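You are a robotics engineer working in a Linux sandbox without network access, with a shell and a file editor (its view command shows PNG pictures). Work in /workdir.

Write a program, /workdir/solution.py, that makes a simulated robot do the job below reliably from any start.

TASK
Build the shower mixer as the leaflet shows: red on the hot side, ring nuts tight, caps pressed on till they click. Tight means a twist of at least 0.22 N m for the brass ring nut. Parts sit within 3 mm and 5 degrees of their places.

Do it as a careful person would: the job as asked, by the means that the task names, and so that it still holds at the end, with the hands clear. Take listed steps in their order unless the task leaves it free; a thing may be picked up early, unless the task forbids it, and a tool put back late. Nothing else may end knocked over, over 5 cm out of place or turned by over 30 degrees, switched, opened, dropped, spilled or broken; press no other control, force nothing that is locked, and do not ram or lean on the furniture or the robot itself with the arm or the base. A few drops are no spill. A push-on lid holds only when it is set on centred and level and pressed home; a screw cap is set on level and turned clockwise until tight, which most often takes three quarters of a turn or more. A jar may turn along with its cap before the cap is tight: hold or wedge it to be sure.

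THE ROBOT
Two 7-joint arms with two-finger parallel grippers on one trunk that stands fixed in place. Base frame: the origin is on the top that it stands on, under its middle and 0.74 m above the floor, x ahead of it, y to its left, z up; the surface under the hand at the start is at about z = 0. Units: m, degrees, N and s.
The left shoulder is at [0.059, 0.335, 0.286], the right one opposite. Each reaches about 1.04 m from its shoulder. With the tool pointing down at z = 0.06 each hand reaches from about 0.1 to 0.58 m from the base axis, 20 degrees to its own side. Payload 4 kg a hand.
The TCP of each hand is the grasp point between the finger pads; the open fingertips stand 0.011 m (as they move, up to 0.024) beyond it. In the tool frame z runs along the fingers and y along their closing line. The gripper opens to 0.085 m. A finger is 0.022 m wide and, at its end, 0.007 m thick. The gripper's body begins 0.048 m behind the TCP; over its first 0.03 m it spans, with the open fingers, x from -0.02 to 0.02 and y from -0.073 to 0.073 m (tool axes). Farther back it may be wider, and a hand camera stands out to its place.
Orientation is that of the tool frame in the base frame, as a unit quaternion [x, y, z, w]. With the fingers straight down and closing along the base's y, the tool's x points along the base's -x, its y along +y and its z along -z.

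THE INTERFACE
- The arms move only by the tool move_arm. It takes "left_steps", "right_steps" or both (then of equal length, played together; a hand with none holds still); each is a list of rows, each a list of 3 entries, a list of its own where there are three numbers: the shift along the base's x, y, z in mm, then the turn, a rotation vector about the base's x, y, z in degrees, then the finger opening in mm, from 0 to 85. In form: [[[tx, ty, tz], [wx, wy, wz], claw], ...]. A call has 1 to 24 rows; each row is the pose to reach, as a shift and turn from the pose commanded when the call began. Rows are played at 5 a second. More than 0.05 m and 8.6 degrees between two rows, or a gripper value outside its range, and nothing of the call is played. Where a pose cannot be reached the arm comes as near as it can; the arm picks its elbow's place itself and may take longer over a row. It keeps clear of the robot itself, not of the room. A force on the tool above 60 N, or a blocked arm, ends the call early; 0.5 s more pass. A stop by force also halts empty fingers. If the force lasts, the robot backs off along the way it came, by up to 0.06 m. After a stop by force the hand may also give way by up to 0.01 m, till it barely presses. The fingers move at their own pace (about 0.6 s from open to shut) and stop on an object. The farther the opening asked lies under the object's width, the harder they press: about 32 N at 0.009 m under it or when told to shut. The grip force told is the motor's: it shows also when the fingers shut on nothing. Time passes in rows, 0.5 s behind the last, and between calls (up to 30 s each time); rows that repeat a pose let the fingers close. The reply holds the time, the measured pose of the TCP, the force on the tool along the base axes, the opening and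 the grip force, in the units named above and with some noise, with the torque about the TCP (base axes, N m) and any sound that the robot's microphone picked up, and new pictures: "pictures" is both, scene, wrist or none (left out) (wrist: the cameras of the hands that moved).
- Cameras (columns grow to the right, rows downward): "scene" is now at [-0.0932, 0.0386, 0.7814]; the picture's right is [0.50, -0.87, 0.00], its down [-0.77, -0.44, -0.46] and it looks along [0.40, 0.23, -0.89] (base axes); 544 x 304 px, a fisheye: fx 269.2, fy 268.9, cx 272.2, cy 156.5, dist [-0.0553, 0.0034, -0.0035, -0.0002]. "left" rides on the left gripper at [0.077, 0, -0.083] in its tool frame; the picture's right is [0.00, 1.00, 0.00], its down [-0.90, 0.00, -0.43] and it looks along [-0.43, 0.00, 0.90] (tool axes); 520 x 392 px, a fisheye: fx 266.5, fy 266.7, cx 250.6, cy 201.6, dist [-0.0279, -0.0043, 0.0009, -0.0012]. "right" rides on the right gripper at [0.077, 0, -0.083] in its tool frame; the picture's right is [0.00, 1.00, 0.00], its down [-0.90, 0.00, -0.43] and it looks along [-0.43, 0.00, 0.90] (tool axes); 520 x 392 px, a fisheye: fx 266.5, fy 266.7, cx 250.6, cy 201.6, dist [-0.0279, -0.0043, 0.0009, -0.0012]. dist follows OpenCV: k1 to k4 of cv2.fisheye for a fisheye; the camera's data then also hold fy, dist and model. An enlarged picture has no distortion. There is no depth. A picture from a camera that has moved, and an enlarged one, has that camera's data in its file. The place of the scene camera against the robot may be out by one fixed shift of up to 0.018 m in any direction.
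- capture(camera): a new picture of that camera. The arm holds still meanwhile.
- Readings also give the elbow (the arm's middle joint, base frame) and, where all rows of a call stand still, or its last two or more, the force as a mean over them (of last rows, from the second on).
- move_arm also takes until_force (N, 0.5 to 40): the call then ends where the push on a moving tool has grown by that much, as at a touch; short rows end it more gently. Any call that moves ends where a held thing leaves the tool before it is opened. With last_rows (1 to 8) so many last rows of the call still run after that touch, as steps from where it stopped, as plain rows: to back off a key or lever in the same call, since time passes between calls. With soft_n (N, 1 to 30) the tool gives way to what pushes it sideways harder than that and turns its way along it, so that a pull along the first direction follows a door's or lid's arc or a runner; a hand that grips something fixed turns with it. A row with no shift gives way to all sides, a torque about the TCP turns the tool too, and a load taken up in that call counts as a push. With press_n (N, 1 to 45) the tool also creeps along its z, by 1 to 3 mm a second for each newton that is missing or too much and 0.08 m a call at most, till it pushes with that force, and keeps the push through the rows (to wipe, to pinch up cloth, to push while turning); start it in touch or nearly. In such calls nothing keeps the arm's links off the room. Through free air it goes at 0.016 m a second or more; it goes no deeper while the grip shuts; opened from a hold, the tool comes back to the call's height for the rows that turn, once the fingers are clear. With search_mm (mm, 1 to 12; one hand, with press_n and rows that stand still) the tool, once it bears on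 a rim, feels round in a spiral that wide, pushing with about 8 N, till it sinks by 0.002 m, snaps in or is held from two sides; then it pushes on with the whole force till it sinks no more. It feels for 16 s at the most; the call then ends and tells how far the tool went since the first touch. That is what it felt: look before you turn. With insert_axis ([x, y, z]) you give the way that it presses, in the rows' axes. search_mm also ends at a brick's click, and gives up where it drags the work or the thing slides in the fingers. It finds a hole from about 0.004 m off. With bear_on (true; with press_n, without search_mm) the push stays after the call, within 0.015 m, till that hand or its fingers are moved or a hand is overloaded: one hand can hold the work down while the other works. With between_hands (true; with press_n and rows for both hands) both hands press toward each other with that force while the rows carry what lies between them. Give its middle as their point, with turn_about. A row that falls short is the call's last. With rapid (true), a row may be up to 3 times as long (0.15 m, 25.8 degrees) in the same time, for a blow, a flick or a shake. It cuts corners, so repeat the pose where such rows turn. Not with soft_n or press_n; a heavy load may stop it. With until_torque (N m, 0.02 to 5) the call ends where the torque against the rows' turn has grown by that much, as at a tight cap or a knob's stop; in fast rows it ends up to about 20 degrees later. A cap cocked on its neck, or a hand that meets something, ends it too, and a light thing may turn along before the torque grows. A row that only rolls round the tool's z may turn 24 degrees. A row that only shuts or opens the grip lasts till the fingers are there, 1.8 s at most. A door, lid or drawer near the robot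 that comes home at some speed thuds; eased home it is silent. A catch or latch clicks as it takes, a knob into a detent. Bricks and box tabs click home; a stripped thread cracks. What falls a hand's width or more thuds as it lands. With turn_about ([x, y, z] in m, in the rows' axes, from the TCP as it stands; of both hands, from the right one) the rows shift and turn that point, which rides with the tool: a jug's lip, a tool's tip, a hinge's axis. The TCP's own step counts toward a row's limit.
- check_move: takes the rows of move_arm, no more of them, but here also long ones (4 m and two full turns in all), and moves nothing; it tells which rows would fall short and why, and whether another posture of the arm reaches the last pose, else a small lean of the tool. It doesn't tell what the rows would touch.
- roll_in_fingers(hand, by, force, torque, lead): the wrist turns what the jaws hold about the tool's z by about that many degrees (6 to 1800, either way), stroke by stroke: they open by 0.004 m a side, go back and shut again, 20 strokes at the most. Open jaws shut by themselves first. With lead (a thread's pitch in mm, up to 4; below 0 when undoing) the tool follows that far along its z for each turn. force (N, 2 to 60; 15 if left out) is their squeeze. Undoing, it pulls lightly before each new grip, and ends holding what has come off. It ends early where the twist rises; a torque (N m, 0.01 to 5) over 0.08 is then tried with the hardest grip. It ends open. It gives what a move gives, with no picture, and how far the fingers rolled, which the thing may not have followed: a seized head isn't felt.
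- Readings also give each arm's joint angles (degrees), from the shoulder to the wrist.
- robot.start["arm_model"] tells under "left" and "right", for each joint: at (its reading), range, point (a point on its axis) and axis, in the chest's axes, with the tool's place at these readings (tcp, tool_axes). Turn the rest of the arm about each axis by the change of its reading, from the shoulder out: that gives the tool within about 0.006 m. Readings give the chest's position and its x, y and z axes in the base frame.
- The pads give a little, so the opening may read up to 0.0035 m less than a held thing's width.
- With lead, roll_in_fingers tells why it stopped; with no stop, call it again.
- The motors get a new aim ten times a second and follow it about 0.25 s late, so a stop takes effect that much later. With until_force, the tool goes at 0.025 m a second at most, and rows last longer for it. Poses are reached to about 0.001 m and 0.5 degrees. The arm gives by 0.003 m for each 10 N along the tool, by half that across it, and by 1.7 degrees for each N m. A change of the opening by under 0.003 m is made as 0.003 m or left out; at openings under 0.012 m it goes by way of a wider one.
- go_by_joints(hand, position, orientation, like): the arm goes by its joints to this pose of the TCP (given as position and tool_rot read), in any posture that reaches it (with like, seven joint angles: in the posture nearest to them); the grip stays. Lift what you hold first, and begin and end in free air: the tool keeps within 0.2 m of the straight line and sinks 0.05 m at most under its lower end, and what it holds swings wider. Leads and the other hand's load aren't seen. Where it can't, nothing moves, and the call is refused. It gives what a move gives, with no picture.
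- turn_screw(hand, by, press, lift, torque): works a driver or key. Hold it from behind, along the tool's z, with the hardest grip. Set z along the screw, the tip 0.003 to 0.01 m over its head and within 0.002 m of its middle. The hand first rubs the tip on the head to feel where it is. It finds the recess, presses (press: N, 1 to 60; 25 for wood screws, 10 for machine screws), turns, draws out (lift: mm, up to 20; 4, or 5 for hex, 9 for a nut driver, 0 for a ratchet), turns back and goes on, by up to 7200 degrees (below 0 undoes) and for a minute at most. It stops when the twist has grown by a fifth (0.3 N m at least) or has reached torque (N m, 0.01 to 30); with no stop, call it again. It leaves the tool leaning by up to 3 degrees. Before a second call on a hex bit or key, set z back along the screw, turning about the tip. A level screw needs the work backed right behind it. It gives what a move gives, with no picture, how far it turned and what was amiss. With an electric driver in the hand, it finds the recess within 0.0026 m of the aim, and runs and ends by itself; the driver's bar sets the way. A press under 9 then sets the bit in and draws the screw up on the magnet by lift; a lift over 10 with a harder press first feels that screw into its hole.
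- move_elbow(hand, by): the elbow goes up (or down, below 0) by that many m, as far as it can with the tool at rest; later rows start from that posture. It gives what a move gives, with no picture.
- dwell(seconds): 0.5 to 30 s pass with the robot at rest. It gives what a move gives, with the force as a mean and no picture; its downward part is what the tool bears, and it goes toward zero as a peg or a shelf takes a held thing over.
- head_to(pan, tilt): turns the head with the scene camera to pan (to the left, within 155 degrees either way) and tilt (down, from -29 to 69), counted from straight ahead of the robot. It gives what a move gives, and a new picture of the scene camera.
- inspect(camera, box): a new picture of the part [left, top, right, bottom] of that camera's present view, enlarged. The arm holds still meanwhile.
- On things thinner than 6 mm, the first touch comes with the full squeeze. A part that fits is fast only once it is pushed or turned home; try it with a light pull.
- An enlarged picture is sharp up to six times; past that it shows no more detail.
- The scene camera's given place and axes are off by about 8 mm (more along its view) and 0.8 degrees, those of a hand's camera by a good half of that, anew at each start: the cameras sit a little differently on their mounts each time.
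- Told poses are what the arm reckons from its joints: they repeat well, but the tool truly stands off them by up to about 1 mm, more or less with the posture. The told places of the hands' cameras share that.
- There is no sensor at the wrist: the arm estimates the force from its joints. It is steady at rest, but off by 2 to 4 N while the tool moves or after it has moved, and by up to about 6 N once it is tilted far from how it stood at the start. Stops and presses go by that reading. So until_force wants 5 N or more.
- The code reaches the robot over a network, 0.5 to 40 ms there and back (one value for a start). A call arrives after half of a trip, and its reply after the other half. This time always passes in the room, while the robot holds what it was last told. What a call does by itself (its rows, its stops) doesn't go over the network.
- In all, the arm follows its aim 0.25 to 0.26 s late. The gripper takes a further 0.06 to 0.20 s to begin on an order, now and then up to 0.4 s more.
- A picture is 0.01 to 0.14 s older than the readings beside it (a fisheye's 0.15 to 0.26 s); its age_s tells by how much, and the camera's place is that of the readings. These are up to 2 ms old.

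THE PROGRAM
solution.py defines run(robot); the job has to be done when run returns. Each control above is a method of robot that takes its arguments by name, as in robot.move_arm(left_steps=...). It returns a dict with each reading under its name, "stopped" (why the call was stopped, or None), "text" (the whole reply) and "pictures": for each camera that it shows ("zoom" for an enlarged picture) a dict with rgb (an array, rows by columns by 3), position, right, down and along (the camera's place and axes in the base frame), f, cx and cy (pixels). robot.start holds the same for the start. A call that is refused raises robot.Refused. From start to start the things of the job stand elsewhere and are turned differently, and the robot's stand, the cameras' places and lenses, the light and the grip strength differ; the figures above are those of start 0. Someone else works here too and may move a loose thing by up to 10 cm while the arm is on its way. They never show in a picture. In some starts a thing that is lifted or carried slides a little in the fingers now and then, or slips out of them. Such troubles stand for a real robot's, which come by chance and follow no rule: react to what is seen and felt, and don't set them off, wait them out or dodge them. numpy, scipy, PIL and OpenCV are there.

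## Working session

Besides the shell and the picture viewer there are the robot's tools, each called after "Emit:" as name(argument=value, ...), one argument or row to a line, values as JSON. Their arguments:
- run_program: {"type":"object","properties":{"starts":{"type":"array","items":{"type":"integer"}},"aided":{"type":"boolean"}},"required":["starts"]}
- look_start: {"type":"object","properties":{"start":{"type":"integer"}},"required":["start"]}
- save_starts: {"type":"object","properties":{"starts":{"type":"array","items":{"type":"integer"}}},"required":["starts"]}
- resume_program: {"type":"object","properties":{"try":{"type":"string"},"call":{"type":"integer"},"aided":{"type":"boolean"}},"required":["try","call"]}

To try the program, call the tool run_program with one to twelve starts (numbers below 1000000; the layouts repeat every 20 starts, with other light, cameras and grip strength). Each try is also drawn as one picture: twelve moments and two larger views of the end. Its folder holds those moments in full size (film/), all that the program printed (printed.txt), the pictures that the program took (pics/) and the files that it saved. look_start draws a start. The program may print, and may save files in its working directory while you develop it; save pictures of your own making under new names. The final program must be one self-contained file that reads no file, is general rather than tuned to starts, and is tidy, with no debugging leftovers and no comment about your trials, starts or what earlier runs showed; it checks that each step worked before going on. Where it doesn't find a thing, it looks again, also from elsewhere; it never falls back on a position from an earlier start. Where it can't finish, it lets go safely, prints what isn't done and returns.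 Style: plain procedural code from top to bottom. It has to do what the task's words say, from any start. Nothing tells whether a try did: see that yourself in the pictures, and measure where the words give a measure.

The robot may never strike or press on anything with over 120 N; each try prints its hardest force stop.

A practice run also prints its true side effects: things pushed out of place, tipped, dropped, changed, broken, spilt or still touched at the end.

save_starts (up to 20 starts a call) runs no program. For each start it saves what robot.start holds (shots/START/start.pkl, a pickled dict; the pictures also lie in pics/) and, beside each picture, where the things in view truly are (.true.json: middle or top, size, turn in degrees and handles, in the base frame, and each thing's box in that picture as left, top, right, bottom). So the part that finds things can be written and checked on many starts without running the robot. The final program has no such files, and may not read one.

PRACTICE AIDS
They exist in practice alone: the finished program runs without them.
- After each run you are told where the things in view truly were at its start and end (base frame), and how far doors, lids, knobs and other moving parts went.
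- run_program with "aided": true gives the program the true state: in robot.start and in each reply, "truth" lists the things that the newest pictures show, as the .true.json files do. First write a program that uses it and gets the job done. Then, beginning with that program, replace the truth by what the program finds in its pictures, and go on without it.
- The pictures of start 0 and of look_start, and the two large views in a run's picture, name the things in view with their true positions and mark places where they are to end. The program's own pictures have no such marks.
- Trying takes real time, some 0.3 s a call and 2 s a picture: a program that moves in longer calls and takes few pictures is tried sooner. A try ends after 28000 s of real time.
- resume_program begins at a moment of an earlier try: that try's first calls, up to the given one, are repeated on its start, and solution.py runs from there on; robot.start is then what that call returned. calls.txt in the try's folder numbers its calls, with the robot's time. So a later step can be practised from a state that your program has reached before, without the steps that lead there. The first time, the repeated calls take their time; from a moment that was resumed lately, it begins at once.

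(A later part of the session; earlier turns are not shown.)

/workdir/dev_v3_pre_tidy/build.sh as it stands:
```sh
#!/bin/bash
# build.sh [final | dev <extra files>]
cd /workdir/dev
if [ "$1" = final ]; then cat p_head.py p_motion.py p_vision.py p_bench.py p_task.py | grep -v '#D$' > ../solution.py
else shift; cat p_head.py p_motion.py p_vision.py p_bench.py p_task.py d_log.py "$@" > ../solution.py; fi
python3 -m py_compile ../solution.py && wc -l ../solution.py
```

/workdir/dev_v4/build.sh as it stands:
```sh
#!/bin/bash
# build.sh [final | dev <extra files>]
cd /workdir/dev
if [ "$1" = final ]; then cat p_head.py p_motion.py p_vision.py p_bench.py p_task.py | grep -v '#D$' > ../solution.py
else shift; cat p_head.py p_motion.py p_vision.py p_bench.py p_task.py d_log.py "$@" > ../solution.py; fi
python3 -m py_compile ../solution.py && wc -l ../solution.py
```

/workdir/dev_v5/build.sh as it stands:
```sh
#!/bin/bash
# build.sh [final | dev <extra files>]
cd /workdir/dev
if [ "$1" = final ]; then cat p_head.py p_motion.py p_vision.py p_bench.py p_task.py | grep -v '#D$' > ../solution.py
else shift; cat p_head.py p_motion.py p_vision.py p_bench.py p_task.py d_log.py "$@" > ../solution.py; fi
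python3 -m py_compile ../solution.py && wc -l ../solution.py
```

```bash
cd /workdir; cat dev/p_vision.py; cat dev/d_log.py
```

```text
# ---------------------------------------------------------------- pictures

def camera_of(picture, mount):
    """The picture's camera, corrected by how the camera really sits on its mount."""
    axes = Rotation.from_matrix(np.array([picture["right"], picture["down"], picture["along"]], float).T).as_matrix()
    return {"origin": np.array(picture["position"]) + axes @ mount[:3],
            "axes": axes @ Rotation.from_rotvec(mount[3:]).as_matrix(),
            "focal": np.array([picture["f"], picture.get("fy", picture["f"])]),
            "middle": np.array([picture["cx"], picture["cy"]]), "dist": picture.get("dist")}


def project(camera, points):
    """The pixels at which the camera sees these points."""
    local = (points - camera["origin"]) @ camera["axes"]
    if camera["dist"] is None:
        scale = 1 / np.maximum(local[..., 2], 1e-3)
    else:
        radius = np.hypot(local[..., 0], local[..., 1]) + 1e-12
        angle = np.arctan2(radius, local[..., 2])
        scale = angle * np.polyval(np.r_[camera["dist"][::-1], 1], angle ** 2) / radius
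    return camera["middle"] + camera["focal"] * local[..., :2] * scale[..., None]


def edge_map(rgb, faintest=1.6):
    """Thin edges, as the cosine and sine of twice the direction of their normal."""
    image = cv2.GaussianBlur(rgb.astype(np.float32), (0, 0), 1.0)
    gx, gy = cv2.Sobel(image, -1, 1, 0) / 8, cv2.Sobel(image, -1, 0, 1) / 8
    a, b = (gx * gx - gy * gy).mean(2), (2 * gx * gy).mean(2)
    power, angle = np.hypot(a, b), 0.5 * np.arctan2(b, a)
    rows, columns = np.indices(power.shape, dtype=np.float32)
    ahead, behind = (cv2.remap(power, columns + s * np.cos(angle), rows + s * np.sin(angle), cv2.INTER_LINEAR,
                               borderMode=cv2.BORDER_REPLICATE) for s in (1, -1))
    weight = ((power >= ahead) & (power > behind)) / (power + faintest ** 2)
    return np.dstack([weight * a, weight * b]).astype(np.float32)


def make_view(hand, picture, tool, opening):
    """A picture with its camera, its edges and how the hand stood."""
    return dict(camera_of(picture, state["mount"][hand]), picture=picture, rgb=picture["rgb"],
                edges=edge_map(picture["rgb"]), blurred={}, hand=hand, tool=tool, opening=opening)


def take_view(hand, point, radius):
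    """An enlarged picture of what lies within radius of the point, taken once the arm has come to rest."""
    call("dwell", seconds=0.5)
    position, axes = tool_pose(hand)
    start = state["start"]["pictures"][hand]
    start_axes = Rotation.from_quat(state["start"][f"{hand}_tool_rot"]).as_matrix()
    wide = camera_of(start, state["mount"][hand])
    wide["origin"] = position + axes @ start_axes.T @ (wide["origin"] - state["start"][f"{hand}_position"])
    wide["axes"] = axes @ start_axes.T @ wide["axes"]
    half = max(np.arctan(radius / np.linalg.norm(point - wide["origin"])) * start["f"], 36)
    size = np.array(start["rgb"].shape[1::-1])
    middle = np.clip(project(wide, point), 10, size - 10)
    box = np.r_[np.maximum(middle - half, 0), np.minimum(middle + half, size)]
    picture = call("inspect", camera=hand, box=[int(v) for v in box])["pictures"]["zoom"]
    return make_view(hand, picture, (position, axes), float(reading(hand, "width")))


def picture_at(view, points):
    """What the picture shows at a grid of points."""
    pixels = project(view, points).astype(np.float32)
    return cv2.remap(view["rgb"], pixels, None, cv2.INTER_LINEAR, borderMode=cv2.BORDER_REPLICATE)


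def pixel_size(view, point):
    return np.linalg.norm(point - view["origin"]) / view["focal"][0]


def blurred(view, blur):
    if blur not in view["blurred"]:
        view["blurred"][blur] = cv2.GaussianBlur(view["edges"], (0, 0), blur) * blur * 2.5
    return view["blurred"][blur]


def doubled(normals):
    """Directions in the form that an edge map holds them."""
    across, down = normals[..., 0], normals[..., 1]
    return np.stack([across ** 2 - down ** 2, 2 * across * down], -1)


def agreement(view, pixels, normals, blur):
    """How well the picture's edges agree (-1 to 1) with edges of these normals at these pixels."""
    grid = pixels.reshape(-1, pixels.shape[-2], 2).astype(np.float32)
    found = cv2.remap(blurred(view, blur), grid, None, cv2.INTER_LINEAR).reshape(pixels.shape)
    return np.clip(np.einsum("...k,...k", found, doubled(normals)), -1, 1)


# ---------------------------------------------------------------- models of the parts

def height_of(shape):
    return 0.008 if shape == "plate" else max(height for _, height in SECTIONS[shape][0]) / 1000


def radius_of(shape):
    """How far a part reaches from its middle."""
    if shape == "plate":
        return 0.115
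    return max(max(radius for radius, _ in SECTIONS[shape][0]) / 1000, height_of(shape) / 2)


def middle_of(shape, pose):
    return pose[0] + height_of(shape) / 2 * pose[1][:, 2]


def tilt_of(axes):
    return np.degrees(np.arccos(np.clip(axes[2, 2], -1, 1)))


def upended(shape, pose):
    """The pose of a part in the same place with its ends exchanged."""
    return pose[0] + height_of(shape) * pose[1][:, 2], pose[1] * [-1, 1, -1]


def solids_of(shape):
    """The turned sections that make up a shape, with their offsets."""
    if shape in ROWS:
        return [(ROWS[shape], np.array([k * SPACING, 0, 0])) for k in (-1, 0, 1)]
    return [(shape, np.zeros(3))] if shape in SECTIONS else []


def surface(shape):
    """Points on the outside of a thing, in its own axes."""
    if shape in RECTANGLES:
        length, width, height = RECTANGLES[shape]
        x, y = np.meshgrid(np.linspace(-1, 1, 57), np.linspace(-1, 1, 57))
        edge = np.maximum(np.abs(x), np.abs(y)) == 1
        points = [np.c_[x[edge] * length / 2, y[edge] * width / 2, np.full(edge.sum(), z)] for z in {0, height}]
        if shape == "small tray":
            points += [surface("holder") + [x, -0.07, -0.007] for x in (-0.06, 0, 0.06)]
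        if shape == "large tray":
            points.append([[x, y, 0] for x in (-0.042, -0.035, 0.035, 0.042) for y in np.linspace(-0.108, -0.032, 20)])
        return np.concatenate(points)
    if shape == "body":
        pipe = [[x, y, -0.012] for x in np.arange(-0.11, 0.111, 0.005) for y in (-0.012, 0.012)]
        stub = [[x, y, -0.014] for y in np.arange(-0.045, 0.046, 0.005) for x in (-0.008, 0.008)]
        sockets = [surface(name) + offset for name, offset in solids_of(shape)]
        foot = [surface("foot plate") * [1, share, 1] - SOCKET_TOP * UP for share in (1, 0.86)]
        return np.concatenate([pipe, stub] + foot + sockets)
    corners = np.array(SECTIONS[shape][0]) / 1000
    rings = [first + share * (last - first) for first, last in zip(corners, corners[1:])
             for share in np.linspace(0, 1, int(np.linalg.norm(last - first) / 0.012) + 2)]
    angle = np.linspace(0, 2 * np.pi, 16, endpoint=False)
    circle = np.c_[np.cos(angle), np.sin(angle), 0 * angle]
    return np.concatenate([radius * circle + height * UP for radius, height in rings])


def lowest_of(shape, pose):
    return (pose[0] + surface(shape) @ pose[1].T)[:, 2].min()


def section_mask(name):
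    """The inside of a section on a grid of 0.1 mm, heights counted from -30 mm."""
    masks = state.setdefault("masks", {})
    if name not in masks:
        corners = np.array(SECTIONS[name][0] + SECTIONS[name][1])
        mask = cv2.fillPoly(np.zeros((1200, 300), np.uint8), [np.round((corners + [0, 30]) * 10).astype(np.int32)], 1)
        masks[name] = cv2.erode(mask, np.ones((5, 5), np.uint8)).astype(bool)
    return masks[name]


def hidden(view, points, things):
    """Which points lie behind the hand or behind one of the things (shape, pose)."""
    rays = view["origin"] - points
    rays /= np.linalg.norm(rays, axis=1, keepdims=True)
    result = np.zeros(len(points), bool)
    position, axes = view["tool"]
    starts, directions = (points - position) @ axes, rays @ axes + 1e-12
    for low, high in hand_boxes(view["opening"])[:-2]:
        first, second = (low - starts) / directions, (high - starts) / directions
        result |= np.maximum(np.minimum(first, second).max(1), 0.001) < np.maximum(first, second).min(1)
    for shape, (position, axes) in things:
        for name, offset in solids_of(shape):
            starts, directions = (points - position) @ axes - offset, rays @ axes
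            across = directions[:, :2]
            nearest = np.clip(-(starts[:, :2] * across).sum(1) / ((across ** 2).sum(1) + 1e-9), 0, 0.1)
            near = ~result & (np.linalg.norm(starts[:, :2] + nearest[:, None] * across, axis=1) < 0.029)
            path = starts[near, None] + np.arange(0.0006, 0.1, 0.0008)[:, None] * directions[near, None]
            radius = np.minimum(np.hypot(path[..., 0], path[..., 1]) * 1e4, 299).astype(int)
            result[near] = section_mask(name)[np.clip(path[..., 2] * 1e4 + 300, 0, 1199).astype(int), radius].any(1)
    return result


def outline(view, shape, pose, among=()):
    """Points on the visible edges of a shape and the edges' directions, in the shape's own axes."""
    position, axes = pose
    eye = (view["origin"] - position) @ axes
    points, tangents, lines = [], [], []
    for name, offset in solids_of(shape):
        corners = np.array(SECTIONS[name][0]) / 1000
        for radius, height in corners:
            angle = np.linspace(0, 2 * np.pi, int(24 + radius * 3500), endpoint=False)
            points.append(offset + np.c_[radius * np.cos(angle), radius * np.sin(angle), np.full(len(angle), height)])
            tangents.append(np.c_[-np.sin(angle), np.cos(angle), 0 * angle])
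        toward = eye - offset
        for (radius, low), (next_radius, high) in zip(corners, corners[1:]):
            if abs(radius - next_radius) < 0.001 and high > low + 0.002 and np.hypot(*toward[:2]) > 2 * radius:
                for side in (1, -1):
                    angle = np.arctan2(toward[1], toward[0]) + side * np.arccos(radius / np.hypot(*toward[:2]))
                    outward = np.array([np.cos(angle), np.sin(angle), 0])
                    lines.append((offset + radius * outward + low * UP, offset + next_radius * outward + high * UP,
                                  0.001 * np.linalg.norm(toward) / np.hypot(*toward[:2])))
    if shape in RECTANGLES:
        length, width, height = RECTANGLES[shape]
        corners = np.array([[x * length / 2, y * width / 2, height] for x, y in ((1, 1), (-1, 1), (-1, -1), (1, -1))])
        lines += [(corners[k - 1], corners[k], 0.003) for k in range(4)]
    for first, last, pitch in lines:
        count = int(np.linalg.norm(last - first) / pitch) + 1
        points.append(first + (np.arange(count)[:, None] + 0.5) / count * (last - first))
        tangents.append(np.tile((last - first) / np.linalg.norm(last - first), (count, 1)))
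    points, tangents = np.concatenate(points), np.concatenate(tangents)
    placed = position + points @ axes.T
    pixels = project(view, placed)
    inside = ((pixels > 3) & (pixels < np.array(view["rgb"].shape[1::-1]) - 4)).all(1)
    seen = inside & ~hidden(view, placed, [(shape, pose), *among])
    return points[seen], tangents[seen]


def draw(view, pose, points, tangents):
    """Pixels and normals of an outline."""
    placed = pose[0] + points @ pose[1].T
    pixels = project(view, placed)
    along = project(view, placed + 1e-4 * tangents @ pose[1].T) - pixels
    along /= np.linalg.norm(along, axis=-1, keepdims=True) + 1e-12
    return pixels, np.stack([-along[..., 1], along[..., 0]], -1)


def search(view, shape, pose, directions, span, among=()):
    """The best of the poses shifted by up to span along two directions, and how well it agrees."""
    points, tangents = outline(view, shape, pose, among)
    if len(points) < 20:
        return pose, 0.0
    every = len(points) // 130 + 1
    points, tangents = points[::every], tangents[::every]
    normals = draw(view, pose, points, tangents)[1]
    pixel = pixel_size(view, pose[0])
    blur = float(np.clip(round(span / pixel / 30), 1.5, 4))
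    steps = np.linspace(-span, span, 2 * min(int(span / pixel / blur) + 1, 40) + 1)
    shifts = np.stack(np.meshgrid(steps, steps), -1).reshape(-1, 2) @ np.asarray(directions)
    scores = agreement(view, project(view, pose[0] + shifts[:, None] + points @ pose[1].T), normals, blur).mean(1)
    return (pose[0] + shifts[scores.argmax()], pose[1]), float(scores.max())


def refine(view, shape, pose, slack, frame=LEVEL, among=()):
    """Fits the outline to the nearest edges. Gives the pose and how well it agrees.

    Slack is the doubt in the pose: three shifts along the frame's axes, three turns about them.
    """
    def posed(x):
        shift, turn = frame @ (x[:3] * slack[:3]), frame @ (x[3:] * slack[3:])
        return pose[0] + shift, Rotation.from_rotvec(turn, degrees=True).as_matrix() @ pose[1]

    x = np.zeros(6)
    for window in (4, 3, 2, 2, 1.5, 1.5, 1.2):
        if window in (4, 2):
            points, tangents = outline(view, shape, posed(x), among)
            if len(points) < 20:
                return pose, 0.0
        pixels, normals = draw(view, posed(x), points, tangents)
        offsets = np.arange(-2 * window, 2 * window + 0.1, 0.25)
        found = agreement(view, pixels[:, None] + offsets[:, None] * normals[:, None], normals[:, None], 0.9)
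        best = (found * np.exp(-0.5 * (offsets / (2 * window)) ** 2)).argmax(1)
        near = np.maximum(found, 0) ** 2 * (np.abs(offsets - offsets[best, None]) < 1.3)
        error = (near * offsets).sum(1) / (near.sum(1) + 1e-9)
        weight = np.maximum(found[np.arange(len(best)), best], 0) ** 2 / (1 + (error / window) ** 2) ** 2
        weight *= 40 / len(points)
        slope = np.stack([((draw(view, posed(x + 0.01 * unit), points, tangents)[0] - pixels) * normals).sum(1) / 0.01
                          for unit in np.eye(6)], 1)
        x += np.linalg.solve(slope.T @ (slope * weight[:, None]) + np.eye(6), slope.T @ (weight * error) - x)
    return posed(x), float(agreement(view, *draw(view, posed(x), points, tangents), 1.2).mean())


def best_of(fits):
    return max(fits, key=lambda fit: fit[1])


def locate(view, shape, pose, span, slack, frame=LEVEL, among=()):
    """Searches for a shape near a pose and fits it; a long thing is also tried turned a little either way."""
    turns = np.arange(-3, 4) * slack[5] if shape in ROWS else [0]
    start, _ = best_of(search(view, shape, (pose[0], turned(turn) @ pose[1]), frame.T[:2], span, among)
                       for turn in turns)
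    return refine(view, shape, start, slack, frame, among)


def ring_map(view, name, height, middle, span, pitch):
    """Seen from above round middle: how well a section's level circles agree at each place, if it stands at height."""
    steps = np.arange(-span, span, pitch)
    east, north = np.meshgrid(middle[0] + steps, middle[1] + steps)
    total, length = 0, 0
    for radius, rise in np.array(RINGS[name]) / 1000:
        edges = edge_map(picture_at(view, np.dstack([east, north, np.full(east.shape, height + rise)])))
        reach = int(radius / pitch) + 4
        y, x = np.mgrid[-reach:reach + 1, -reach:reach + 1]
        ring, angle = np.exp(-0.5 * (np.hypot(x, y) - radius / pitch) ** 2 / 0.8), 2 * np.arctan2(y, x)
        total = total + cv2.filter2D(edges[..., 0], -1, ring * np.cos(angle))
        total = total + cv2.filter2D(edges[..., 1], -1, ring * np.sin(angle))
        length += 2 * np.pi * radius / pitch
    return total / length, east, north


def peaks(scores, count, apart=7):
    """The indices of the highest peaks of a map."""
    tops = np.argwhere(scores == cv2.dilate(scores, np.ones((2 * apart + 1, 2 * apart + 1), np.uint8)))
    return [tuple(top) for top in tops[np.argsort(-scores[tops[:, 0], tops[:, 1]])[:count]]]


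def turned(yaw):
    return Rotation.from_euler("z", yaw, degrees=True).as_matrix()


def yaw_of(axes):
    return np.degrees(np.arctan2(-axes[0, 1], axes[1, 1]))


def row_guesses(view, shape, height, middle, span):
    """Likely poses of a thing with three openings in a row."""
    pitch = max(pixel_size(view, middle), span / 330)
    rings, east, north = ring_map(view, ROWS[shape], height, middle, span, pitch)
    spread = cv2.dilate(rings, np.ones((5, 5), np.uint8)) + 0.2 * rings
    yaws = np.arange(0, 180, 0.5)
    steps = SPACING / pitch * np.c_[np.cos(np.radians(yaws)), np.sin(np.radians(yaws))]
    guesses = []
    for top in peaks(rings, 12):
        ends = (np.array(top[::-1]) + [steps, -steps]).astype(np.float32)
        first, second = cv2.remap(spread, ends, None, cv2.INTER_LINEAR)
        scores = rings[top] + first + second + np.minimum(first, second)
        guesses.append((scores.max(), (np.array([east[top], north[top], height]), turned(yaws[scores.argmax()]))))
    return [pose for _, pose in sorted(guesses, key=lambda guess: -guess[0])[:3]]


def tint_at(view, points):
    return np.median(picture_at(view, np.asarray(points)[None])[0], axis=0).astype(float)


def colour_at(view, points):
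    """Names the colour that the picture shows at these points."""
    red, green, blue = tint_at(view, points) / state["grey"][view["hand"]]
    if red > 1.3 * green and green - blue < 0.35 * (red - blue):
        return "red"
    if blue > 1.3 * red and blue > red + 25:
        return "blue"
    return "brass" if red > 1.5 * blue else "plain"


def colour_of(view, shape, pose):
    """The colour of a cartridge's collar, or of another part as a whole. A lying collar glares along its top."""
    position, axes = pose
    stands = tilt_of(axes) < 30
    if shape == "plate":
        return "plain"
    if "cartridge" in shape:
        eye = (view["origin"] - position) @ axes
        angles = np.arctan2(eye[1], eye[0]) + np.radians([0] if stands else [-50, -30, 0, 30, 50])
        circles = [(8, 30), (8, 36), (8, 42), (8, 47), (6, 50.5)]
    else:
        top = max(height for _, height in SECTIONS[shape][0])
        radius = max(radius for radius, height in SECTIONS[shape][0] if height == top) - 2.5
        angles, circles = range(6), [(radius, top if stands else top / 2)]
    spots = [[radius * np.cos(angle), radius * np.sin(angle), level] for radius, level in circles for angle in angles]
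    return colour_at(view, position + np.array(spots) / 1000 @ axes.T)


def stem_shows(view, shape, pose):
    """Tells a cartridge from an empty holder."""
    points, tangents = outline(view, shape, pose)
    stem = points[:, 2] > 0.052
    return stem.sum() > 10 and agreement(view, *draw(view, pose, points[stem], tangents[stem]), 1.2).mean() > 0.3


def spot_parts(view, middle, span):
    """Everything round middle that looks like a loose part, as (score, shape, colour, pose)."""
    found = []
    pitch = max(0.8 * pixel_size(view, middle), span / 330)
    for shape in RINGS:
        if shape in ROWS.values():
            continue
        rings, east, north = ring_map(view, shape, 0.003, middle, span, pitch)
        for top in peaks(rings, 7):
            guess = (np.array([east[top], north[top], 0.003]), LEVEL)
            if rings[top] > 0.15:
                pose, score = refine(view, shape, guess, (0.003, 0.003, 0.0015, 0, 0, 0))
                if "cartridge" not in shape or stem_shows(view, shape, pose):
                    found.append((score + 0.5 * rings[top], shape, colour_of(view, shape, pose), pose))
    for guess in row_guesses(view, "plate", 0.011, middle, span):
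        pose, score = refine(view, "plate", guess, (0.003, 0.003, 0.003, 0, 0, 2))
        found.append((1.5 * score, "plate", "plain", pose))
    return found


def even_weights(normals, evenness):
    """Weights under which the directions of an outline count more nearly alike."""
    weights = np.exp(3 * doubled(normals) @ doubled(normals).T).mean(1) ** -evenness
    return weights / weights.sum()


def fit_fallen(view, shape, pose, tries):
    """Fits a part that may lie at any tilt, starting again and again from round the best pose.

    A pose counts less if the part would hang in the air or need something to lean on.
    """
    frame = Rotation.align_vectors([pose[0] - view["origin"]], [UP])[0].as_matrix()
    chance, best = np.random.default_rng(0), (pose, 0.0)
    for attempt in range(tries):
        shake = chance.normal(size=6) * chance.uniform(0.3, 1) * (attempt > 0)
        axes = Rotation.from_rotvec(shake[3:] * min(0.003 / radius_of(shape), 0.2)).as_matrix() @ best[0][1]
        middle = middle_of(shape, best[0]) + frame @ (shake[:3] * [0.0007, 0.0007, 0.012])
        guess = (middle - height_of(shape) / 2 * axes[:, 2], axes)
        pose, score = refine(view, shape, guess, (0.004, 0.004, 0.02, 10, 10, 10), frame)
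        if score:
            pixels, normals = draw(view, pose, *outline(view, shape, pose))
            afloat = np.clip(4 * (abs(lowest_of(shape, pose) - TRAY_FLOOR) - 0.006), 0, 0.07)
            askew = 0.06 * np.sin(np.radians(2 * tilt_of(pose[1]))) ** 2
            score = agreement(view, pixels, normals, 1.2) @ even_weights(normals, 0.6)
            best = best_of([best, (pose, score - afloat - askew)])
    return best


def guess_fallen(view, shape, middle, tilt):
    """The poses near middle at which an enlarged picture looks most like a part that lies at this tilt."""
    edges = np.clip(blurred(view, 3)[::3, ::3], -1, 1)
    best, choice, guesses = np.zeros(edges.shape[:2]), np.zeros(edges.shape[:2], int), []
    count = int(radius_of(shape) / pixel_size(view, middle) * (1 if shape == "plate" else np.sin(np.radians(tilt)))) + 1
    for yaw in np.arange(count) * 360 / count:
        axes = Rotation.from_euler("ZY", [yaw, tilt], degrees=True).as_matrix()
        pose = (middle - height_of(shape) / 2 * axes[:, 2], axes)
        pixels, normals = draw(view, pose, *outline(view, shape, pose))
        for nearness in (1.0, 0.94, 0.88, 0.82) if len(pixels) > 20 else ():
            offsets = np.round((pixels - project(view, middle)) / nearness / 3).astype(int)
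            reach = np.abs(offsets).max()
            stamp = np.zeros((2 * reach + 1, 2 * reach + 1, 2), np.float32)
            np.add.at(stamp, tuple(reach + offsets.T[::-1]), doubled(normals) * even_weights(normals, 0.4)[:, None])
            scores = sum(cv2.filter2D(edges[..., k], -1, stamp[..., k], borderType=cv2.BORDER_CONSTANT) for k in (0, 1))
            choice[scores > best] = len(guesses)
            guesses.append((axes, nearness))
            best = np.maximum(best, scores)
    pixels = 3 * np.indices(best.shape)[::-1].transpose(1, 2, 0)
    near = np.linalg.norm(pixels - project(view, middle), axis=2) * pixel_size(view, middle) < radius_of(shape) + 0.012
    poses, sight_line = [], middle - view["origin"]
    for top in peaks(best * near, 3) if guesses else ():
        ray = view["axes"] @ np.r_[(pixels[top] - view["middle"]) / view["focal"], 1]
        swing = Rotation.align_vectors([ray], [sight_line])[0].as_matrix()
        axes, nearness = guesses[choice[top]]
        foot = view["origin"] + swing @ (nearness * sight_line - height_of(shape) / 2 * axes[:, 2])
        poses.append((foot, swing @ axes))
    return poses


def spot_fallen(view, shape, middle):
    """The fits of a part near middle, whichever way it lies, the best first."""
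    tilts = (0, 15, 30) if shape == "plate" else range(0, 121, 20) if "cartridge" in shape else range(0, 181, 18)
    fits = [fit_fallen(view, shape, pose, 4) for tilt in tilts for pose in guess_fallen(view, shape, middle, tilt)]
    return sorted(fits, key=lambda fit: -fit[1])


def new_edges(first, view, ground):
    """How much a picture shows round each point of a grid that an earlier one from the same place did not."""
    before, now = (edge_map(picture_at(one, ground), 3) for one in (first, view))
    kept = np.max([(np.roll(before, (i, j), (0, 1)) * now).sum(2) for i in (-1, 0, 1) for j in (-1, 0, 1)], axis=0)
    return cv2.GaussianBlur(np.maximum((now ** 2).sum(2) - 1.5 * kept, 0), (0, 0), 7)


def spot_rectangle(view, shape, middle, yaw):
    """The best fit of a tray's rim or of the mixer's foot plate near middle."""
    middle = np.r_[middle[:2], 0.011 - RECTANGLES[shape][2]]
    pose, _ = best_of(search(view, shape, (middle, turned(yaw + turn)), LEVEL[:2], 0.09) for turn in range(-20, 21, 2))
    return refine(view, shape, pose, (0.003, 0.003, 0, 0, 0, 2))


# ---- development only
import pickle, time, traceback
np.set_printoptions(precision=4, suppress=True, linewidth=200)
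LOGF = open('log.txt', 'w'); VIEWS = []; NCALL = [0]
def fmt(a):
    if isinstance(a, (float, np.floating)): return f"{a:.4g}"
    if isinstance(a, np.ndarray): return '[' + ' '.join(f"{v:.4g}" if abs(v) > 5e-5 else '0' for v in a.ravel()) + ']'
    if isinstance(a, (list, tuple)): return '(' + ', '.join(fmt(v) for v in a) + ')'
    return str(a)
def note(*a):
    LOGF.write('# ' + ' '.join(fmt(v) for v in a) + '\n'); LOGF.flush()
_call = call
def call(control, **k):
    try:
        r = _call(control, **k)
    except Exception as e:
        note('REFUSED', control, e); raise
    NCALL[0] += 1
    h = k.get('hand') or k.get('camera') or ('left' if 'left_steps' in k else 'right')
    if control not in ('inspect', 'dwell') and h + '_position' in r:
        p, a = tool_pose(h); c = Rotation.from_matrix(a).as_euler('ZYX', degrees=True)
        o = {n: v for n, v in k.items() if 'steps' not in n and n not in ('hand', 'position', 'orientation', 'like')}
        extra = [l for l in r['text'].split('\n') if l.strip() and not l.startswith(('left_', 'right_', 'clock', 'chest', 'head pan', 'left joints allow', 'right joints allow'))]
        extra = [l.replace('the force on the tool changed by as much as was asked', 'TOUCH').split('; the commanded pose')[0] for l in extra if not l.startswith('stops so far')]
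        LOGF.write(f"{NCALL[0]} {control[:4]} {h[0]} t{r['clock']} p{(p*1000).round(1).tolist()} hd{c[0]:.1f} ln{-c[1]:.1f} rl{c[2]%360-180:.1f} F{r[h+'_force']} T{r[h+'_ft_torque']} w{r[h+'_width']*1000:.1f} g{r[h+'_grasp_force']} j{[round(v) for v in r[h+'_joint angles']]} e{r[h+'_elbow'][2]:.2f} {o or ''} {'>> ' + ' | '.join(extra) if extra else ''}\n".replace(', ', ' '))
        LOGF.flush()
    return r
_take_view = take_view
def take_view(hand, point, radius):
    v = _take_view(hand, point, radius)
    VIEWS.append(dict(n=NCALL[0], hand=hand, pic={k: x for k, x in v['picture'].items() if k != 'rgb'}, png=cv2.imencode('.png', v['rgb'])[1], tool=v['tool'], opening=v['opening'], point=np.array(point), radius=radius, mount=state['mount'][hand].copy(), grey=state['grey'][hand].copy(), fits=[], built=list(state['built'])))
    v['log'] = VIEWS[-1]
    LOGF.write(f"{NCALL[0]} view {len(VIEWS)-1}\n")
    return v
def mark(view, shape, pose, score):
    view['log']['fits'].append((shape, pose, score))
CK = {}
def checkpoint(tag):
    CK[tag] = pickle.dumps(dict({k: v for k, v in state.items() if k not in ('robot', 'now', 'masks', 'start', 'overviews')}, ncall=NCALL[0], clock=state['now']['clock'],
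        start={k: (v if k != 'pictures' else {h: dict(p, rgb=p['rgb'].shape) for h, p in v.items()}) for k, v in state['start'].items() if k not in ('truth', 'arm_model')}))
    note('CHECKPOINT', tag, NCALL[0])
def restore(robot, blob):
    s = pickle.loads(blob); NCALL[0] = s.pop('ncall')
    for p in s['start']['pictures'].values(): p['rgb'] = np.zeros(p['rgb'], np.uint8)
    state.update(s); state['aim'] = {}; state['robot'] = robot; state['now'] = robot.start
_run = run
def run(robot):
    t = time.process_time()
    try:
        (globals().get('experiment') or _run)(robot)
    except Exception:
        note(traceback.format_exc()); print(traceback.format_exc()[-600:])
    finally:
        import resource; note('cpu', time.process_time() - t, 'rss MB', resource.getrusage(resource.RUSAGE_SELF).ru_maxrss // 1000)
        pickle.dump(dict(views=VIEWS, ck=CK, overviews=[({k: x for k, x in v.items() if k not in ('edges', 'blurred', 'log')}, m) for v, m in state.get('overviews', [])]), open('log.pkl', 'wb'))
```

```bash
cd /workdir; grep -n "^ *60[3-9]\|^ *61[6-9]\|^ *62[7-9]\|^ *67[4-9]" runs/038_start51/log.txt | cut -c1-420 | head -40
```

```text
687:603 view 125
689:604 move l t1540.5 p[195.9 252.1 51.5] hd172.5 ln18.6 rl0.2 F[0.9 3.1 14.9] T[-0.31 -0.97 -0.01] w52.5 g0.0 j[-13 38 -47 141 36 34 122] e0.62  
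690:606 view 126
692:607 move l t1542.7 p[196.1 252.4 51.0] hd172.5 ln17.8 rl0.0 F[-1.0 1.8 -1.4] T[-0.03 -0.16 0.08] w52.5 g0.1 j[-12 38 -46 142 37 33 121] e0.62 {'until_force': 7} >> stopped in row 2 (left hand): TOUCH
693:608 move l t1544.4 p[196.0 251.8 189.8] hd172.6 ln18.0 rl0.1 F[-0.5 -0.3 -2.8] T[0.37 0.06 -0.3] w52.5 g0.1 j[-45 18 -79 130 10 63 146] e0.69  
694:609 go_b l t1553.5 p[202.1 252.8 348.3] hd-0.1 ln-8.0 rl-0.0 F[-0.7 -0.8 -2.0] T[0.32 -0.25 -0.16] w52.5 g0.0 j[23 -15 1 112 -3 91 -22] e0.69  
702:617 view 129
704:618 move l t1569.8 p[187.3 244.0 32.8] hd67.6 ln40.0 rl-0.4 F[1.8 0.3 0.1] T[0.12 -0.02 0.04] w52.8 g0.3 j[97 47 24 140 13 29 -155] e0.57 {'until_force': 7} >> stopped in row 5 (left hand): TOUCH
705:619 move l t1571.7 p[186.7 244.4 190.6] hd67.5 ln39.8 rl-0.2 F[-0.7 0.2 -3.9] T[0.35 -0.62 -0.36] w52.5 g0.0 j[104 15 30 134 18 66 -153] e0.69  
714:628 view 132
716:629 move l t1596.5 p[196.6 252.0 51.1] hd172.7 ln18.1 rl-0.1 F[-1.0 1.0 0.2] T[0.12 -0.37 0.02] w52.5 g0.1 j[-13 38 -46 142 37 34 121] e0.62 {'until_force': 7} >> stopped in row 2 (left hand): TOUCH
764:675 view 145
766:676 move l t1705.3 p[185.7 244.3 43.7] hd63.4 ln42.2 rl-0.4 F[1.4 0.5 -0.8] T[0.08 -0.21 0.13] w53.1 g0.0 j[108 48 33 141 4 30 -143] e0.56  >> the left forearm leant on something up to 5 N
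767:678 view 146
769:679 move l t1708.7 p[184.2 244.2 32.5] hd57.3 ln40.9 rl-0.5 F[1.3 -0.3 -0.9] T[0.45 -0.34 0.09] w53.1 g0.0 j[105 48 24 143 18 25 -159] e0.56 {'until_force': 7} >> stopped in row 4 (left hand): TOUCH
```

```bash
cd /workdir; sed -n 676,775p runs/038_start51/log.txt | cut -c1-330
```

```text
593 view 122
# check [1.529 4.386 -0.8271] [-0.1989 0.005197 5.661e-05] 0.2038
594 go_b l t1520.9 p[260.8 95.4 190.0] hd29.7 ln0.1 rl-0.1 F[-1.6 -1.1 -1.0] T[0.18 -0.46 -0.08] w55.4 g0.1 j[49 9 0 121 0 50 -79] e0.70  
596 view 123
# check [3.74 -3.175 -0.1012] [0.4711 -0.2098 0.004434] 0.25
597 go_b l t1525.8 p[261.0 94.7 189.6] hd-30.3 ln0.1 rl0.1 F[-0.6 -0.7 0.4] T[0.05 -0.25 0.07] w55.4 g0.0 j[49 9 -1 121 0 50 -19] e0.70  
599 view 124
# check [3.67 3.167 -0.4862] [-0.01148 -0.1657 0.002139] 0.2483
# plan nut [0.191 0.2527 0] ((177.1, left, 20, 172.5, 262.5), (183.3, left, 25, 172.5, 255))
600 go_b l t1532.9 p[301.4 322.8 216.4] hd-66.5 ln0.2 rl-0.0 F[0.4 -0.7 -0.7] T[0.23 -0.18 -0.1] w55.4 g0.1 j[2 -2 0 127 0 55 65] e0.71  
601 go_b l t1537.6 p[194.8 252.0 189.9] hd172.8 ln19.9 rl-0.0 F[0.3 0.3 -1.9] T[0.11 0.07 -0.12] w55.4 g0.0 j[-42 19 -76 129 10 64 146] e0.69  
603 view 125
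# sight nut [190.4 253 -0.3998] [-0.5517 0.2903 -0.3998] 0 0.7803
604 move l t1540.5 p[195.9 252.1 51.5] hd172.5 ln18.6 rl0.2 F[0.9 3.1 14.9] T[-0.31 -0.97 -0.01] w52.5 g0.0 j[-13 38 -47 141 36 34 122] e0.62  
606 view 126
# sight nut [190.7 252.7 -0.2543] [0.2943 -0.3127 0.1455] 0 0.7688
607 move l t1542.7 p[196.1 252.4 51.0] hd172.5 ln17.8 rl0.0 F[-1.0 1.8 -1.4] T[-0.03 -0.16 0.08] w52.5 g0.1 j[-12 38 -46 142 37 33 121] e0.62 {'until_force': 7} >> stopped in row 2 (left hand): TOUCH
608 move l t1544.4 p[196.0 251.8 189.8] hd172.6 ln18.0 rl0.1 F[-0.5 -0.3 -2.8] T[0.37 0.06 -0.3] w52.5 g0.1 j[-45 18 -79 130 10 63 146] e0.69  
609 go_b l t1553.5 p[202.1 252.8 348.3] hd-0.1 ln-8.0 rl-0.0 F[-0.7 -0.8 -2.0] T[0.32 -0.25 -0.16] w52.5 g0.0 j[23 -15 1 112 -3 91 -22] e0.69  
611 view 127
# scan br.nut[191, 253, 0]1.19 re.index [164, 396, 4]1.04 pl.plate[302, -120, 12]1.32 pl.sleeve[230, -120, 4]1.27 pl.sleeve[352, 26, 0]1.22 pl.handle[162, -44, 4]1.18 pl.divert[192, -200, 4]1.03 pl.handle[162, -124, 4]0.91 bl.index [165, 466, 4]1.02
# plan nut [0.1907 0.2527 0] ((211.9, left, 40, 67.5, 435), (214.2, left, 35, 67.5, 435))
612 go_b l t1564.2 p[187.1 244.8 189.5] hd67.6 ln39.9 rl0.2 F[0.7 -0.2 -1.5] T[0.34 -0.09 0.12] w52.5 g0.1 j[103 15 29 134 18 66 -153] e0.69  
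614 view 128
# sight nut [189.9 252 -0.5204] [-0.8367 -0.7323 -0.5204] 0 0.9299
615 move l t1567.1 p[187.0 244.8 47.8] hd67.6 ln40.1 rl-0.3 F[2.0 0.1 -0.9] T[0.16 0.25 0.09] w52.5 g0.1 j[97 44 24 140 14 32 -155] e0.59  
617 view 129
# sight nut [189.6 251.7 -0.5638] [-0.2581 -0.3112 -0.04343] 0 0.8705
618 move l t1569.8 p[187.3 244.0 32.8] hd67.6 ln40.0 rl-0.4 F[1.8 0.3 0.1] T[0.12 -0.02 0.04] w52.8 g0.3 j[97 47 24 140 13 29 -155] e0.57 {'until_force': 7} >> stopped in row 5 (left hand): TOUCH
619 move l t1571.7 p[186.7 244.4 190.6] hd67.5 ln39.8 rl-0.2 F[-0.7 0.2 -3.9] T[0.35 -0.62 -0.36] w52.5 g0.0 j[104 15 30 134 18 66 -153] e0.69  
620 go_b l t1578.9 p[201.0 251.8 348.9] hd0.1 ln-8.0 rl0.0 F[-0.6 0.1 -3.4] T[0.2 -0.18 -0.03] w52.5 g0.1 j[25 -16 2 112 -3 91 -23] e0.69  
622 view 130
# scan br.nut[191, 253, 0]1.21 re.index [164, 396, 4]1.04 pl.plate[302, -120, 12]1.32 pl.sleeve[230, -120, 4]1.27 pl.sleeve[352, 26, 0]1.22 pl.handle[162, -44, 4]1.18 pl.divert[192, -200, 4]1.03 pl.handle[162, -124, 4]0.91 bl.index [165, 466, 4]1.02
# plan nut [0.1908 0.2528 0] ((246.7, left, 20, 172.5, 262.5), (252.4, left, 25, 180, 255))
623 go_b l t1591.5 p[194.3 252.5 190.2] hd172.7 ln20.1 rl-0.1 F[0.3 -0.5 -2.2] T[0.31 -0.05 0.02] w52.5 g0.1 j[-42 19 -76 129 10 65 145] e0.68  
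625 view 131
# sight nut [190.6 252.9 -0.3828] [-0.2551 0.07447 -0.3828] 0 0.7797
626 move l t1594.4 p[196.1 251.8 51.4] hd172.8 ln18.7 rl0.0 F[0.7 2.1 10.6] T[-0.15 -0.91 0.05] w52.5 g0.0 j[-13 39 -47 141 36 35 122] e0.62  
628 view 132
# sight nut [190.6 252.7 -0.194] [0.05064 -0.2151 0.1888] 0 0.7711
629 move l t1596.5 p[196.6 252.0 51.1] hd172.7 ln18.1 rl-0.1 F[-1.0 1.0 0.2] T[0.12 -0.37 0.02] w52.5 g0.1 j[-13 38 -46 142 37 34 121] e0.62 {'until_force': 7} >> stopped in row 2 (left hand): TOUCH
630 move l t1598.2 p[196.2 251.3 189.6] hd172.7 ln18.2 rl-0.1 F[-1.2 0.1 -1.4] T[0.04 -0.03 -0.13] w52.5 g0.0 j[-44 18 -78 130 10 63 145] e0.69  
631 go_b l t1607.3 p[201.6 252.4 348.1] hd0.1 ln-7.9 rl-0.1 F[-0.5 -0.5 -1.8] T[0.35 -0.03 -0.04] w52.5 g0.1 j[22 -16 0 112 -3 91 -22] e0.69  
633 view 133
# scan br.nut[191, 253, 0]1.19 re.index [164, 396, 4]1.00 pl.plate[302, -120, 12]1.32 pl.sleeve[230, -120, 4]1.27 pl.sleeve[352, 26, 0]1.22 pl.handle[162, -44, 4]1.18 pl.divert[192, -200, 4]1.03 pl.handle[162, -124, 4]0.91 bl.index [165, 466, 4]1.02
634 go_b l t1613.0 p[252.0 440.0 348.7] hd-0.0 ln-8.1 rl-0.2 F[0.5 -0.3 -2.3] T[0.03 0.14 0.11] w52.5 g0.2 j[-22 -7 3 106 4 88 25] e0.70  
636 view 134
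# tray small tray [0.2328 0.4302 0.011] 89.65 (0.6136, 0.4162)
# scan br.nut[191, 253, 0]1.15 bl.index [165, 467, 4]1.02 re.index [165, 397, 4]1.02 pl.plate[302, -120, 12]1.32 pl.sleeve[230, -120, 4]1.27 pl.sleeve[352, 26, 0]1.22 pl.handle[162, -44, 4]1.18 pl.divert[192, -200, 4]1.03 pl.handle[162, -124, 4]0.91
637 go_b l t1620.7 p[251.9 170.0 348.4] hd0.1 ln-8.0 rl0.0 F[-0.3 0.5 -1.2] T[0.19 -0.07 0.11] w52.5 g0.2 j[25 -3 -8 103 -5 87 -33] e0.71  
639 view 135
# follow 0.001693 0.1506 [0.2627 0.1702] 90.14 (0.5266, 0.6807)
# scan pl.sleeve[353, 26, 0]1.18 br.nut[191, 253, 0]1.18 bl.index [165, 467, 4]1.02 re.index [165, 397, 4]1.02 pl.plate[302, -120, 12]1.32 pl.sleeve[230, -120, 4]1.27 pl.handle[162, -44, 4]1.18 pl.divert[192, -200, 4]1.03 pl.handle[162, -124, 4]0.91
640 go_b l t1626.7 p[251.8 -120.5 348.5] hd-0.0 ln-8.0 rl-0.1 F[-0.2 -1.1 0.4] T[0.38 -0.21 0.05] w52.5 g0.1 j[62 27 -1 63 -7 93 -63] e0.66  
642 view 136
# tray large tray [0.2317 -0.1207 0.011] 90 (0.463, 0.6849)
# scan pl.plate[302, -120, 12]1.31 pl.sleeve[230, -120, 4]1.24 pl.sleeve[352, 26, 0]1.19 pl.handle[162, -45, 4]1.16 pl.divert[192, -199, 4]0.97 pl.handle[162, -125, 4]0.94 br.nut[191, 253, 0]1.18 bl.index [165, 467, 4]1.02 re.index [165, 397, 4]1.02
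643 go_b l t1635.5 p[251.6 439.6 348.5] hd-0.2 ln-7.6 rl0.1 F[-2.5 -0.1 -2.1] T[0.37 -0.28 -0.05] w52.5 g0.1 j[-24 -7 1 106 3 88 25] e0.70  
644 move l t1636.8 p[251.6 439.6 348.5] hd-0.2 ln-7.6 rl0.1 F[-2.6 0.0 -2.1] T[0.36 -0.3 -0.05] w85.1 g0.1 j[-24 -7 1 106 4 88 25] e0.70  
646 view 137
647 go_b l t1641.5 p[252.3 170.1 347.9] hd-0.3 ln-7.6 rl0.4 F[-0.4 -0.9 -2.9] T[0.33 -0.03 -0.13] w85.1 g0.0 j[27 -3 -7 103 -4 87 -33] e0.71  
648 move l t1642.4 p[252.4 170.4 348.0] hd-0.2 ln-7.6 rl0.3 F[-0.3 -1.0 -2.8] T[0.34 -0.03 -0.11] w85.1 g0.1 j[27 -4 -7 103 -4 87 -33] e0.71  
650 view 138
651 go_b l t1646.0 p[251.2 -120.8 347.7] hd-0.3 ln-7.6 rl0.4 F[-0.1 0.0 -2.6] T[0.28 -0.15 -0.13] w85.1 g0.0 j[62 28 -2 63 -6 93 -63] e0.66  
652 move l t1646.9 p[251.7 -120.3 347.9] hd-0.2 ln-7.6 rl0.3 F[0.1 0.0 -2.6] T[0.3 -0.13 -0.13] w85.1 g0.2 j[62 28 -2 63 -6 93 -63] e0.66  
654 view 139
# changed ([249 259], [243 77], [196 232], [251 220], [206 270], [296 360], [248 169], [293 496], [296 376], [206 528], [152 528], [204 331])
655 go_b l t1650.9 p[202.0 252.8 348.2] hd0.2 ln-8.0 rl-0.2 F[-0.8 -0.4 -1.1] T[0.15 -0.06 0.04] w85.1 g0.0 j[24 -16 1 112 -3 91 -23] e0.69  
657 view 140
659 view 141
# fallen ([187.2 252.9 -0.7523], 13.33, 0.7901) ([187.2 252.9 -0.8129], 13.36, 0.7881) ([187.2 252.8 -0.7275], 13.38, 0.79) ([189.2 252.8 10.26], 172.1, 0.4509) ([189.1 252.8 9.895], 172.3, 0.4527)
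# FOUND nut [187.2 252.9 -0.8] 13 TRUE (([260 170 55], 0), ([261 245 55], 0), ([189 252 7], 0))
# turn nut [0.1856 0.253 -0.007564] 13.33 ((250.6, left, -40, 233.5, -20, 0), (257.6, left, 40, 53.51, 20, 0), (318.6, left, 10, 181, 0, 0))
662 go_b l t1670.6 p[184.1 246.0 189.9] hd-134.6 ln-31.9 rl-13.0 F[0.3 -0.3 -2.0] T[0.34 -0.29 0.21] w85.1 g0.1 j[75 10 0 135 21 66 42] e0.70  
664 view 142
# sight nut [189.6 252.3 -0.08088] [4.034 -0.6959 7.483] 0.2245 0.8454
# turn nut [0.1856 0.253 -0.007564] 13.33 ((305.6, left, -40, 233.5, -20, 0), (312.6, left, 40, 53.51, 20, 0), (334.4, left, 10, 181, 0, 0))
665 go_b l t1673.7 p[184.2 245.9 190.0] hd-134.5 ln-31.8 rl-12.9 F[0.1 -0.3 -2.1] T[0.31 -0.28 0.19] w85.1 g0.0 j[75 10 0 135 21 66 42] e0.70  
667 view 143
# sight nut [189.7 252.2 -0.05594] [4.066 -0.7173 7.508] 0.2245 0.8485
# turn nut [0.1856 0.253 -0.007564] 13.33 ((350.1, left, 10, 181, 0, 0), (360.6, left, -40, 233.5, -20, 0), (362.7, left, -10, 8.508, 0, 0))
668 go_b l t1679.6 p[277.9 230.9 216.4] hd-123.1 ln0.1 rl0.1 F[-0.4 -0.3 -2.1] T[0.16 -0.38 -0.07] w85.1 g0.1 j[27 -3 2 128 0 55 99] e0.71  
669 go_b l t1683.1 p[192.4 252.6 189.7] hd-178.9 ln23.4 rl-1.2 F[-1.3 -0.3 -1.1] T[0.29 -0.02 -0.06] w85.1 g0.2 j[-25 12 -48 128 0 65 155] e0.70  
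671 view 144
# sight nut [192 253 -1.48] [6.427 0.0637 6.084] 5.157 0.8918
# turn nut [0.192 0.253 -0.00148] 5.157 ((387, left, 40, 72.37, 20, 0), (394.9, left, -30, -2.629, -10, 0), (403.6, left, 30, 177.4, 10, 0))
672 go_b l t1697.6 p[85.7 93.6 216.4] hd-10.6 ln0.2 rl0.1 F[0.9 -0.1 -1.4] T[0.25 -0.09 0.06] w85.1 g0.0 j[76 -2 -8 128 0 55 -73] e0.71  
673 go_b l t1702.2 p[188.1 245.6 190.2] hd76.8 ln41.7 rl-6.7 F[-1.3 -0.3 -2.9] T[0.59 -0.62 -0.14] w85.1 g0.0 j[119 21 50 134 15 64 -152] e0.68  
675 view 145
# sight nut [190.3 252.4 -1.066] [-1.686 -0.6232 0.4138] 2.051 0.9351
676 move l t1705.3 p[185.7 244.3 43.7] hd63.4 ln42.2 rl-0.4 F[1.4 0.5 -0.8] T[0.08 -0.21 0.13] w53.1 g0.0 j[108 48 33 141 4 30 -143] e0.56  >> the left forearm leant on something up to 5 N
678 view 146
# sight nut [189.7 251.6 -0.4916] [-0.625 -0.84 0.5745] 0.4947 0.8534
679 move l t1708.7 p[184.2 244.2 32.5] hd57.3 ln40.9 rl-0.5 F[1.3 -0.3 -0.9] T[0.45 -0.34 0.09] w53.1 g0.0 j[105 48 24 143 18 25 -159] e0.56 {'until_force': 7} >> stopped in row 4 (left hand): TOUCH
# turn nut [0.1897 0.2516 -0.0004916] 0.4947 ((381.3, left, -20, -6.456, 0, 0), (389.5, left, 60, 263.5, 40, 0), (391.4, left, 20, 173.5, 0, 0))
680 move l t1711.6 p[184.6 244.6 189.6] hd57.2 ln40.7 rl-0.4 F[1.7 -0.4 -3.0] T[0.54 -0.24 0.08] w53.1 g0.1 j[115 14 34 137 21 64 -152] e0.69  
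681 go_b l t1717.7 p[229.7 162.9 216.5] hd2.2 ln0.1 rl-0.0 F[-1.2 0.7 -1.4] T[0.06 -0.35 -0.03] w53.1 g0.1 j[48 -3 3 128 0 55 -47] e0.71  
682 go_b l t1720.1 p[194.1 251.1 189.9] hd-6.2 ln-19.6 rl0.2 F[-0.8 0.6 -0.5] T[0.1 -0.22 0.02] w53.1 g0.0 j[22 4 2 131 -5 64 -11] e0.71  
684 view 147
# sight nut [189.8 252.4 -0.1966] [0.07905 0.8588 0.295] 0.3729 0.8048
```

```bash
cd /workdir; dev/build.sh final; awk 'length>120' solution.py | wc -l; grep -n "note(\|mark(\|checkpoint" solution.py | head; cp solution.py dev/final_v6.py; mkdir -p dev_v6 && cp dev/p_*.py dev/d_log.py dev_v6/; dev/build.sh dev
```

```text
1526 ../solution.py
0
1608 ../solution.py
```

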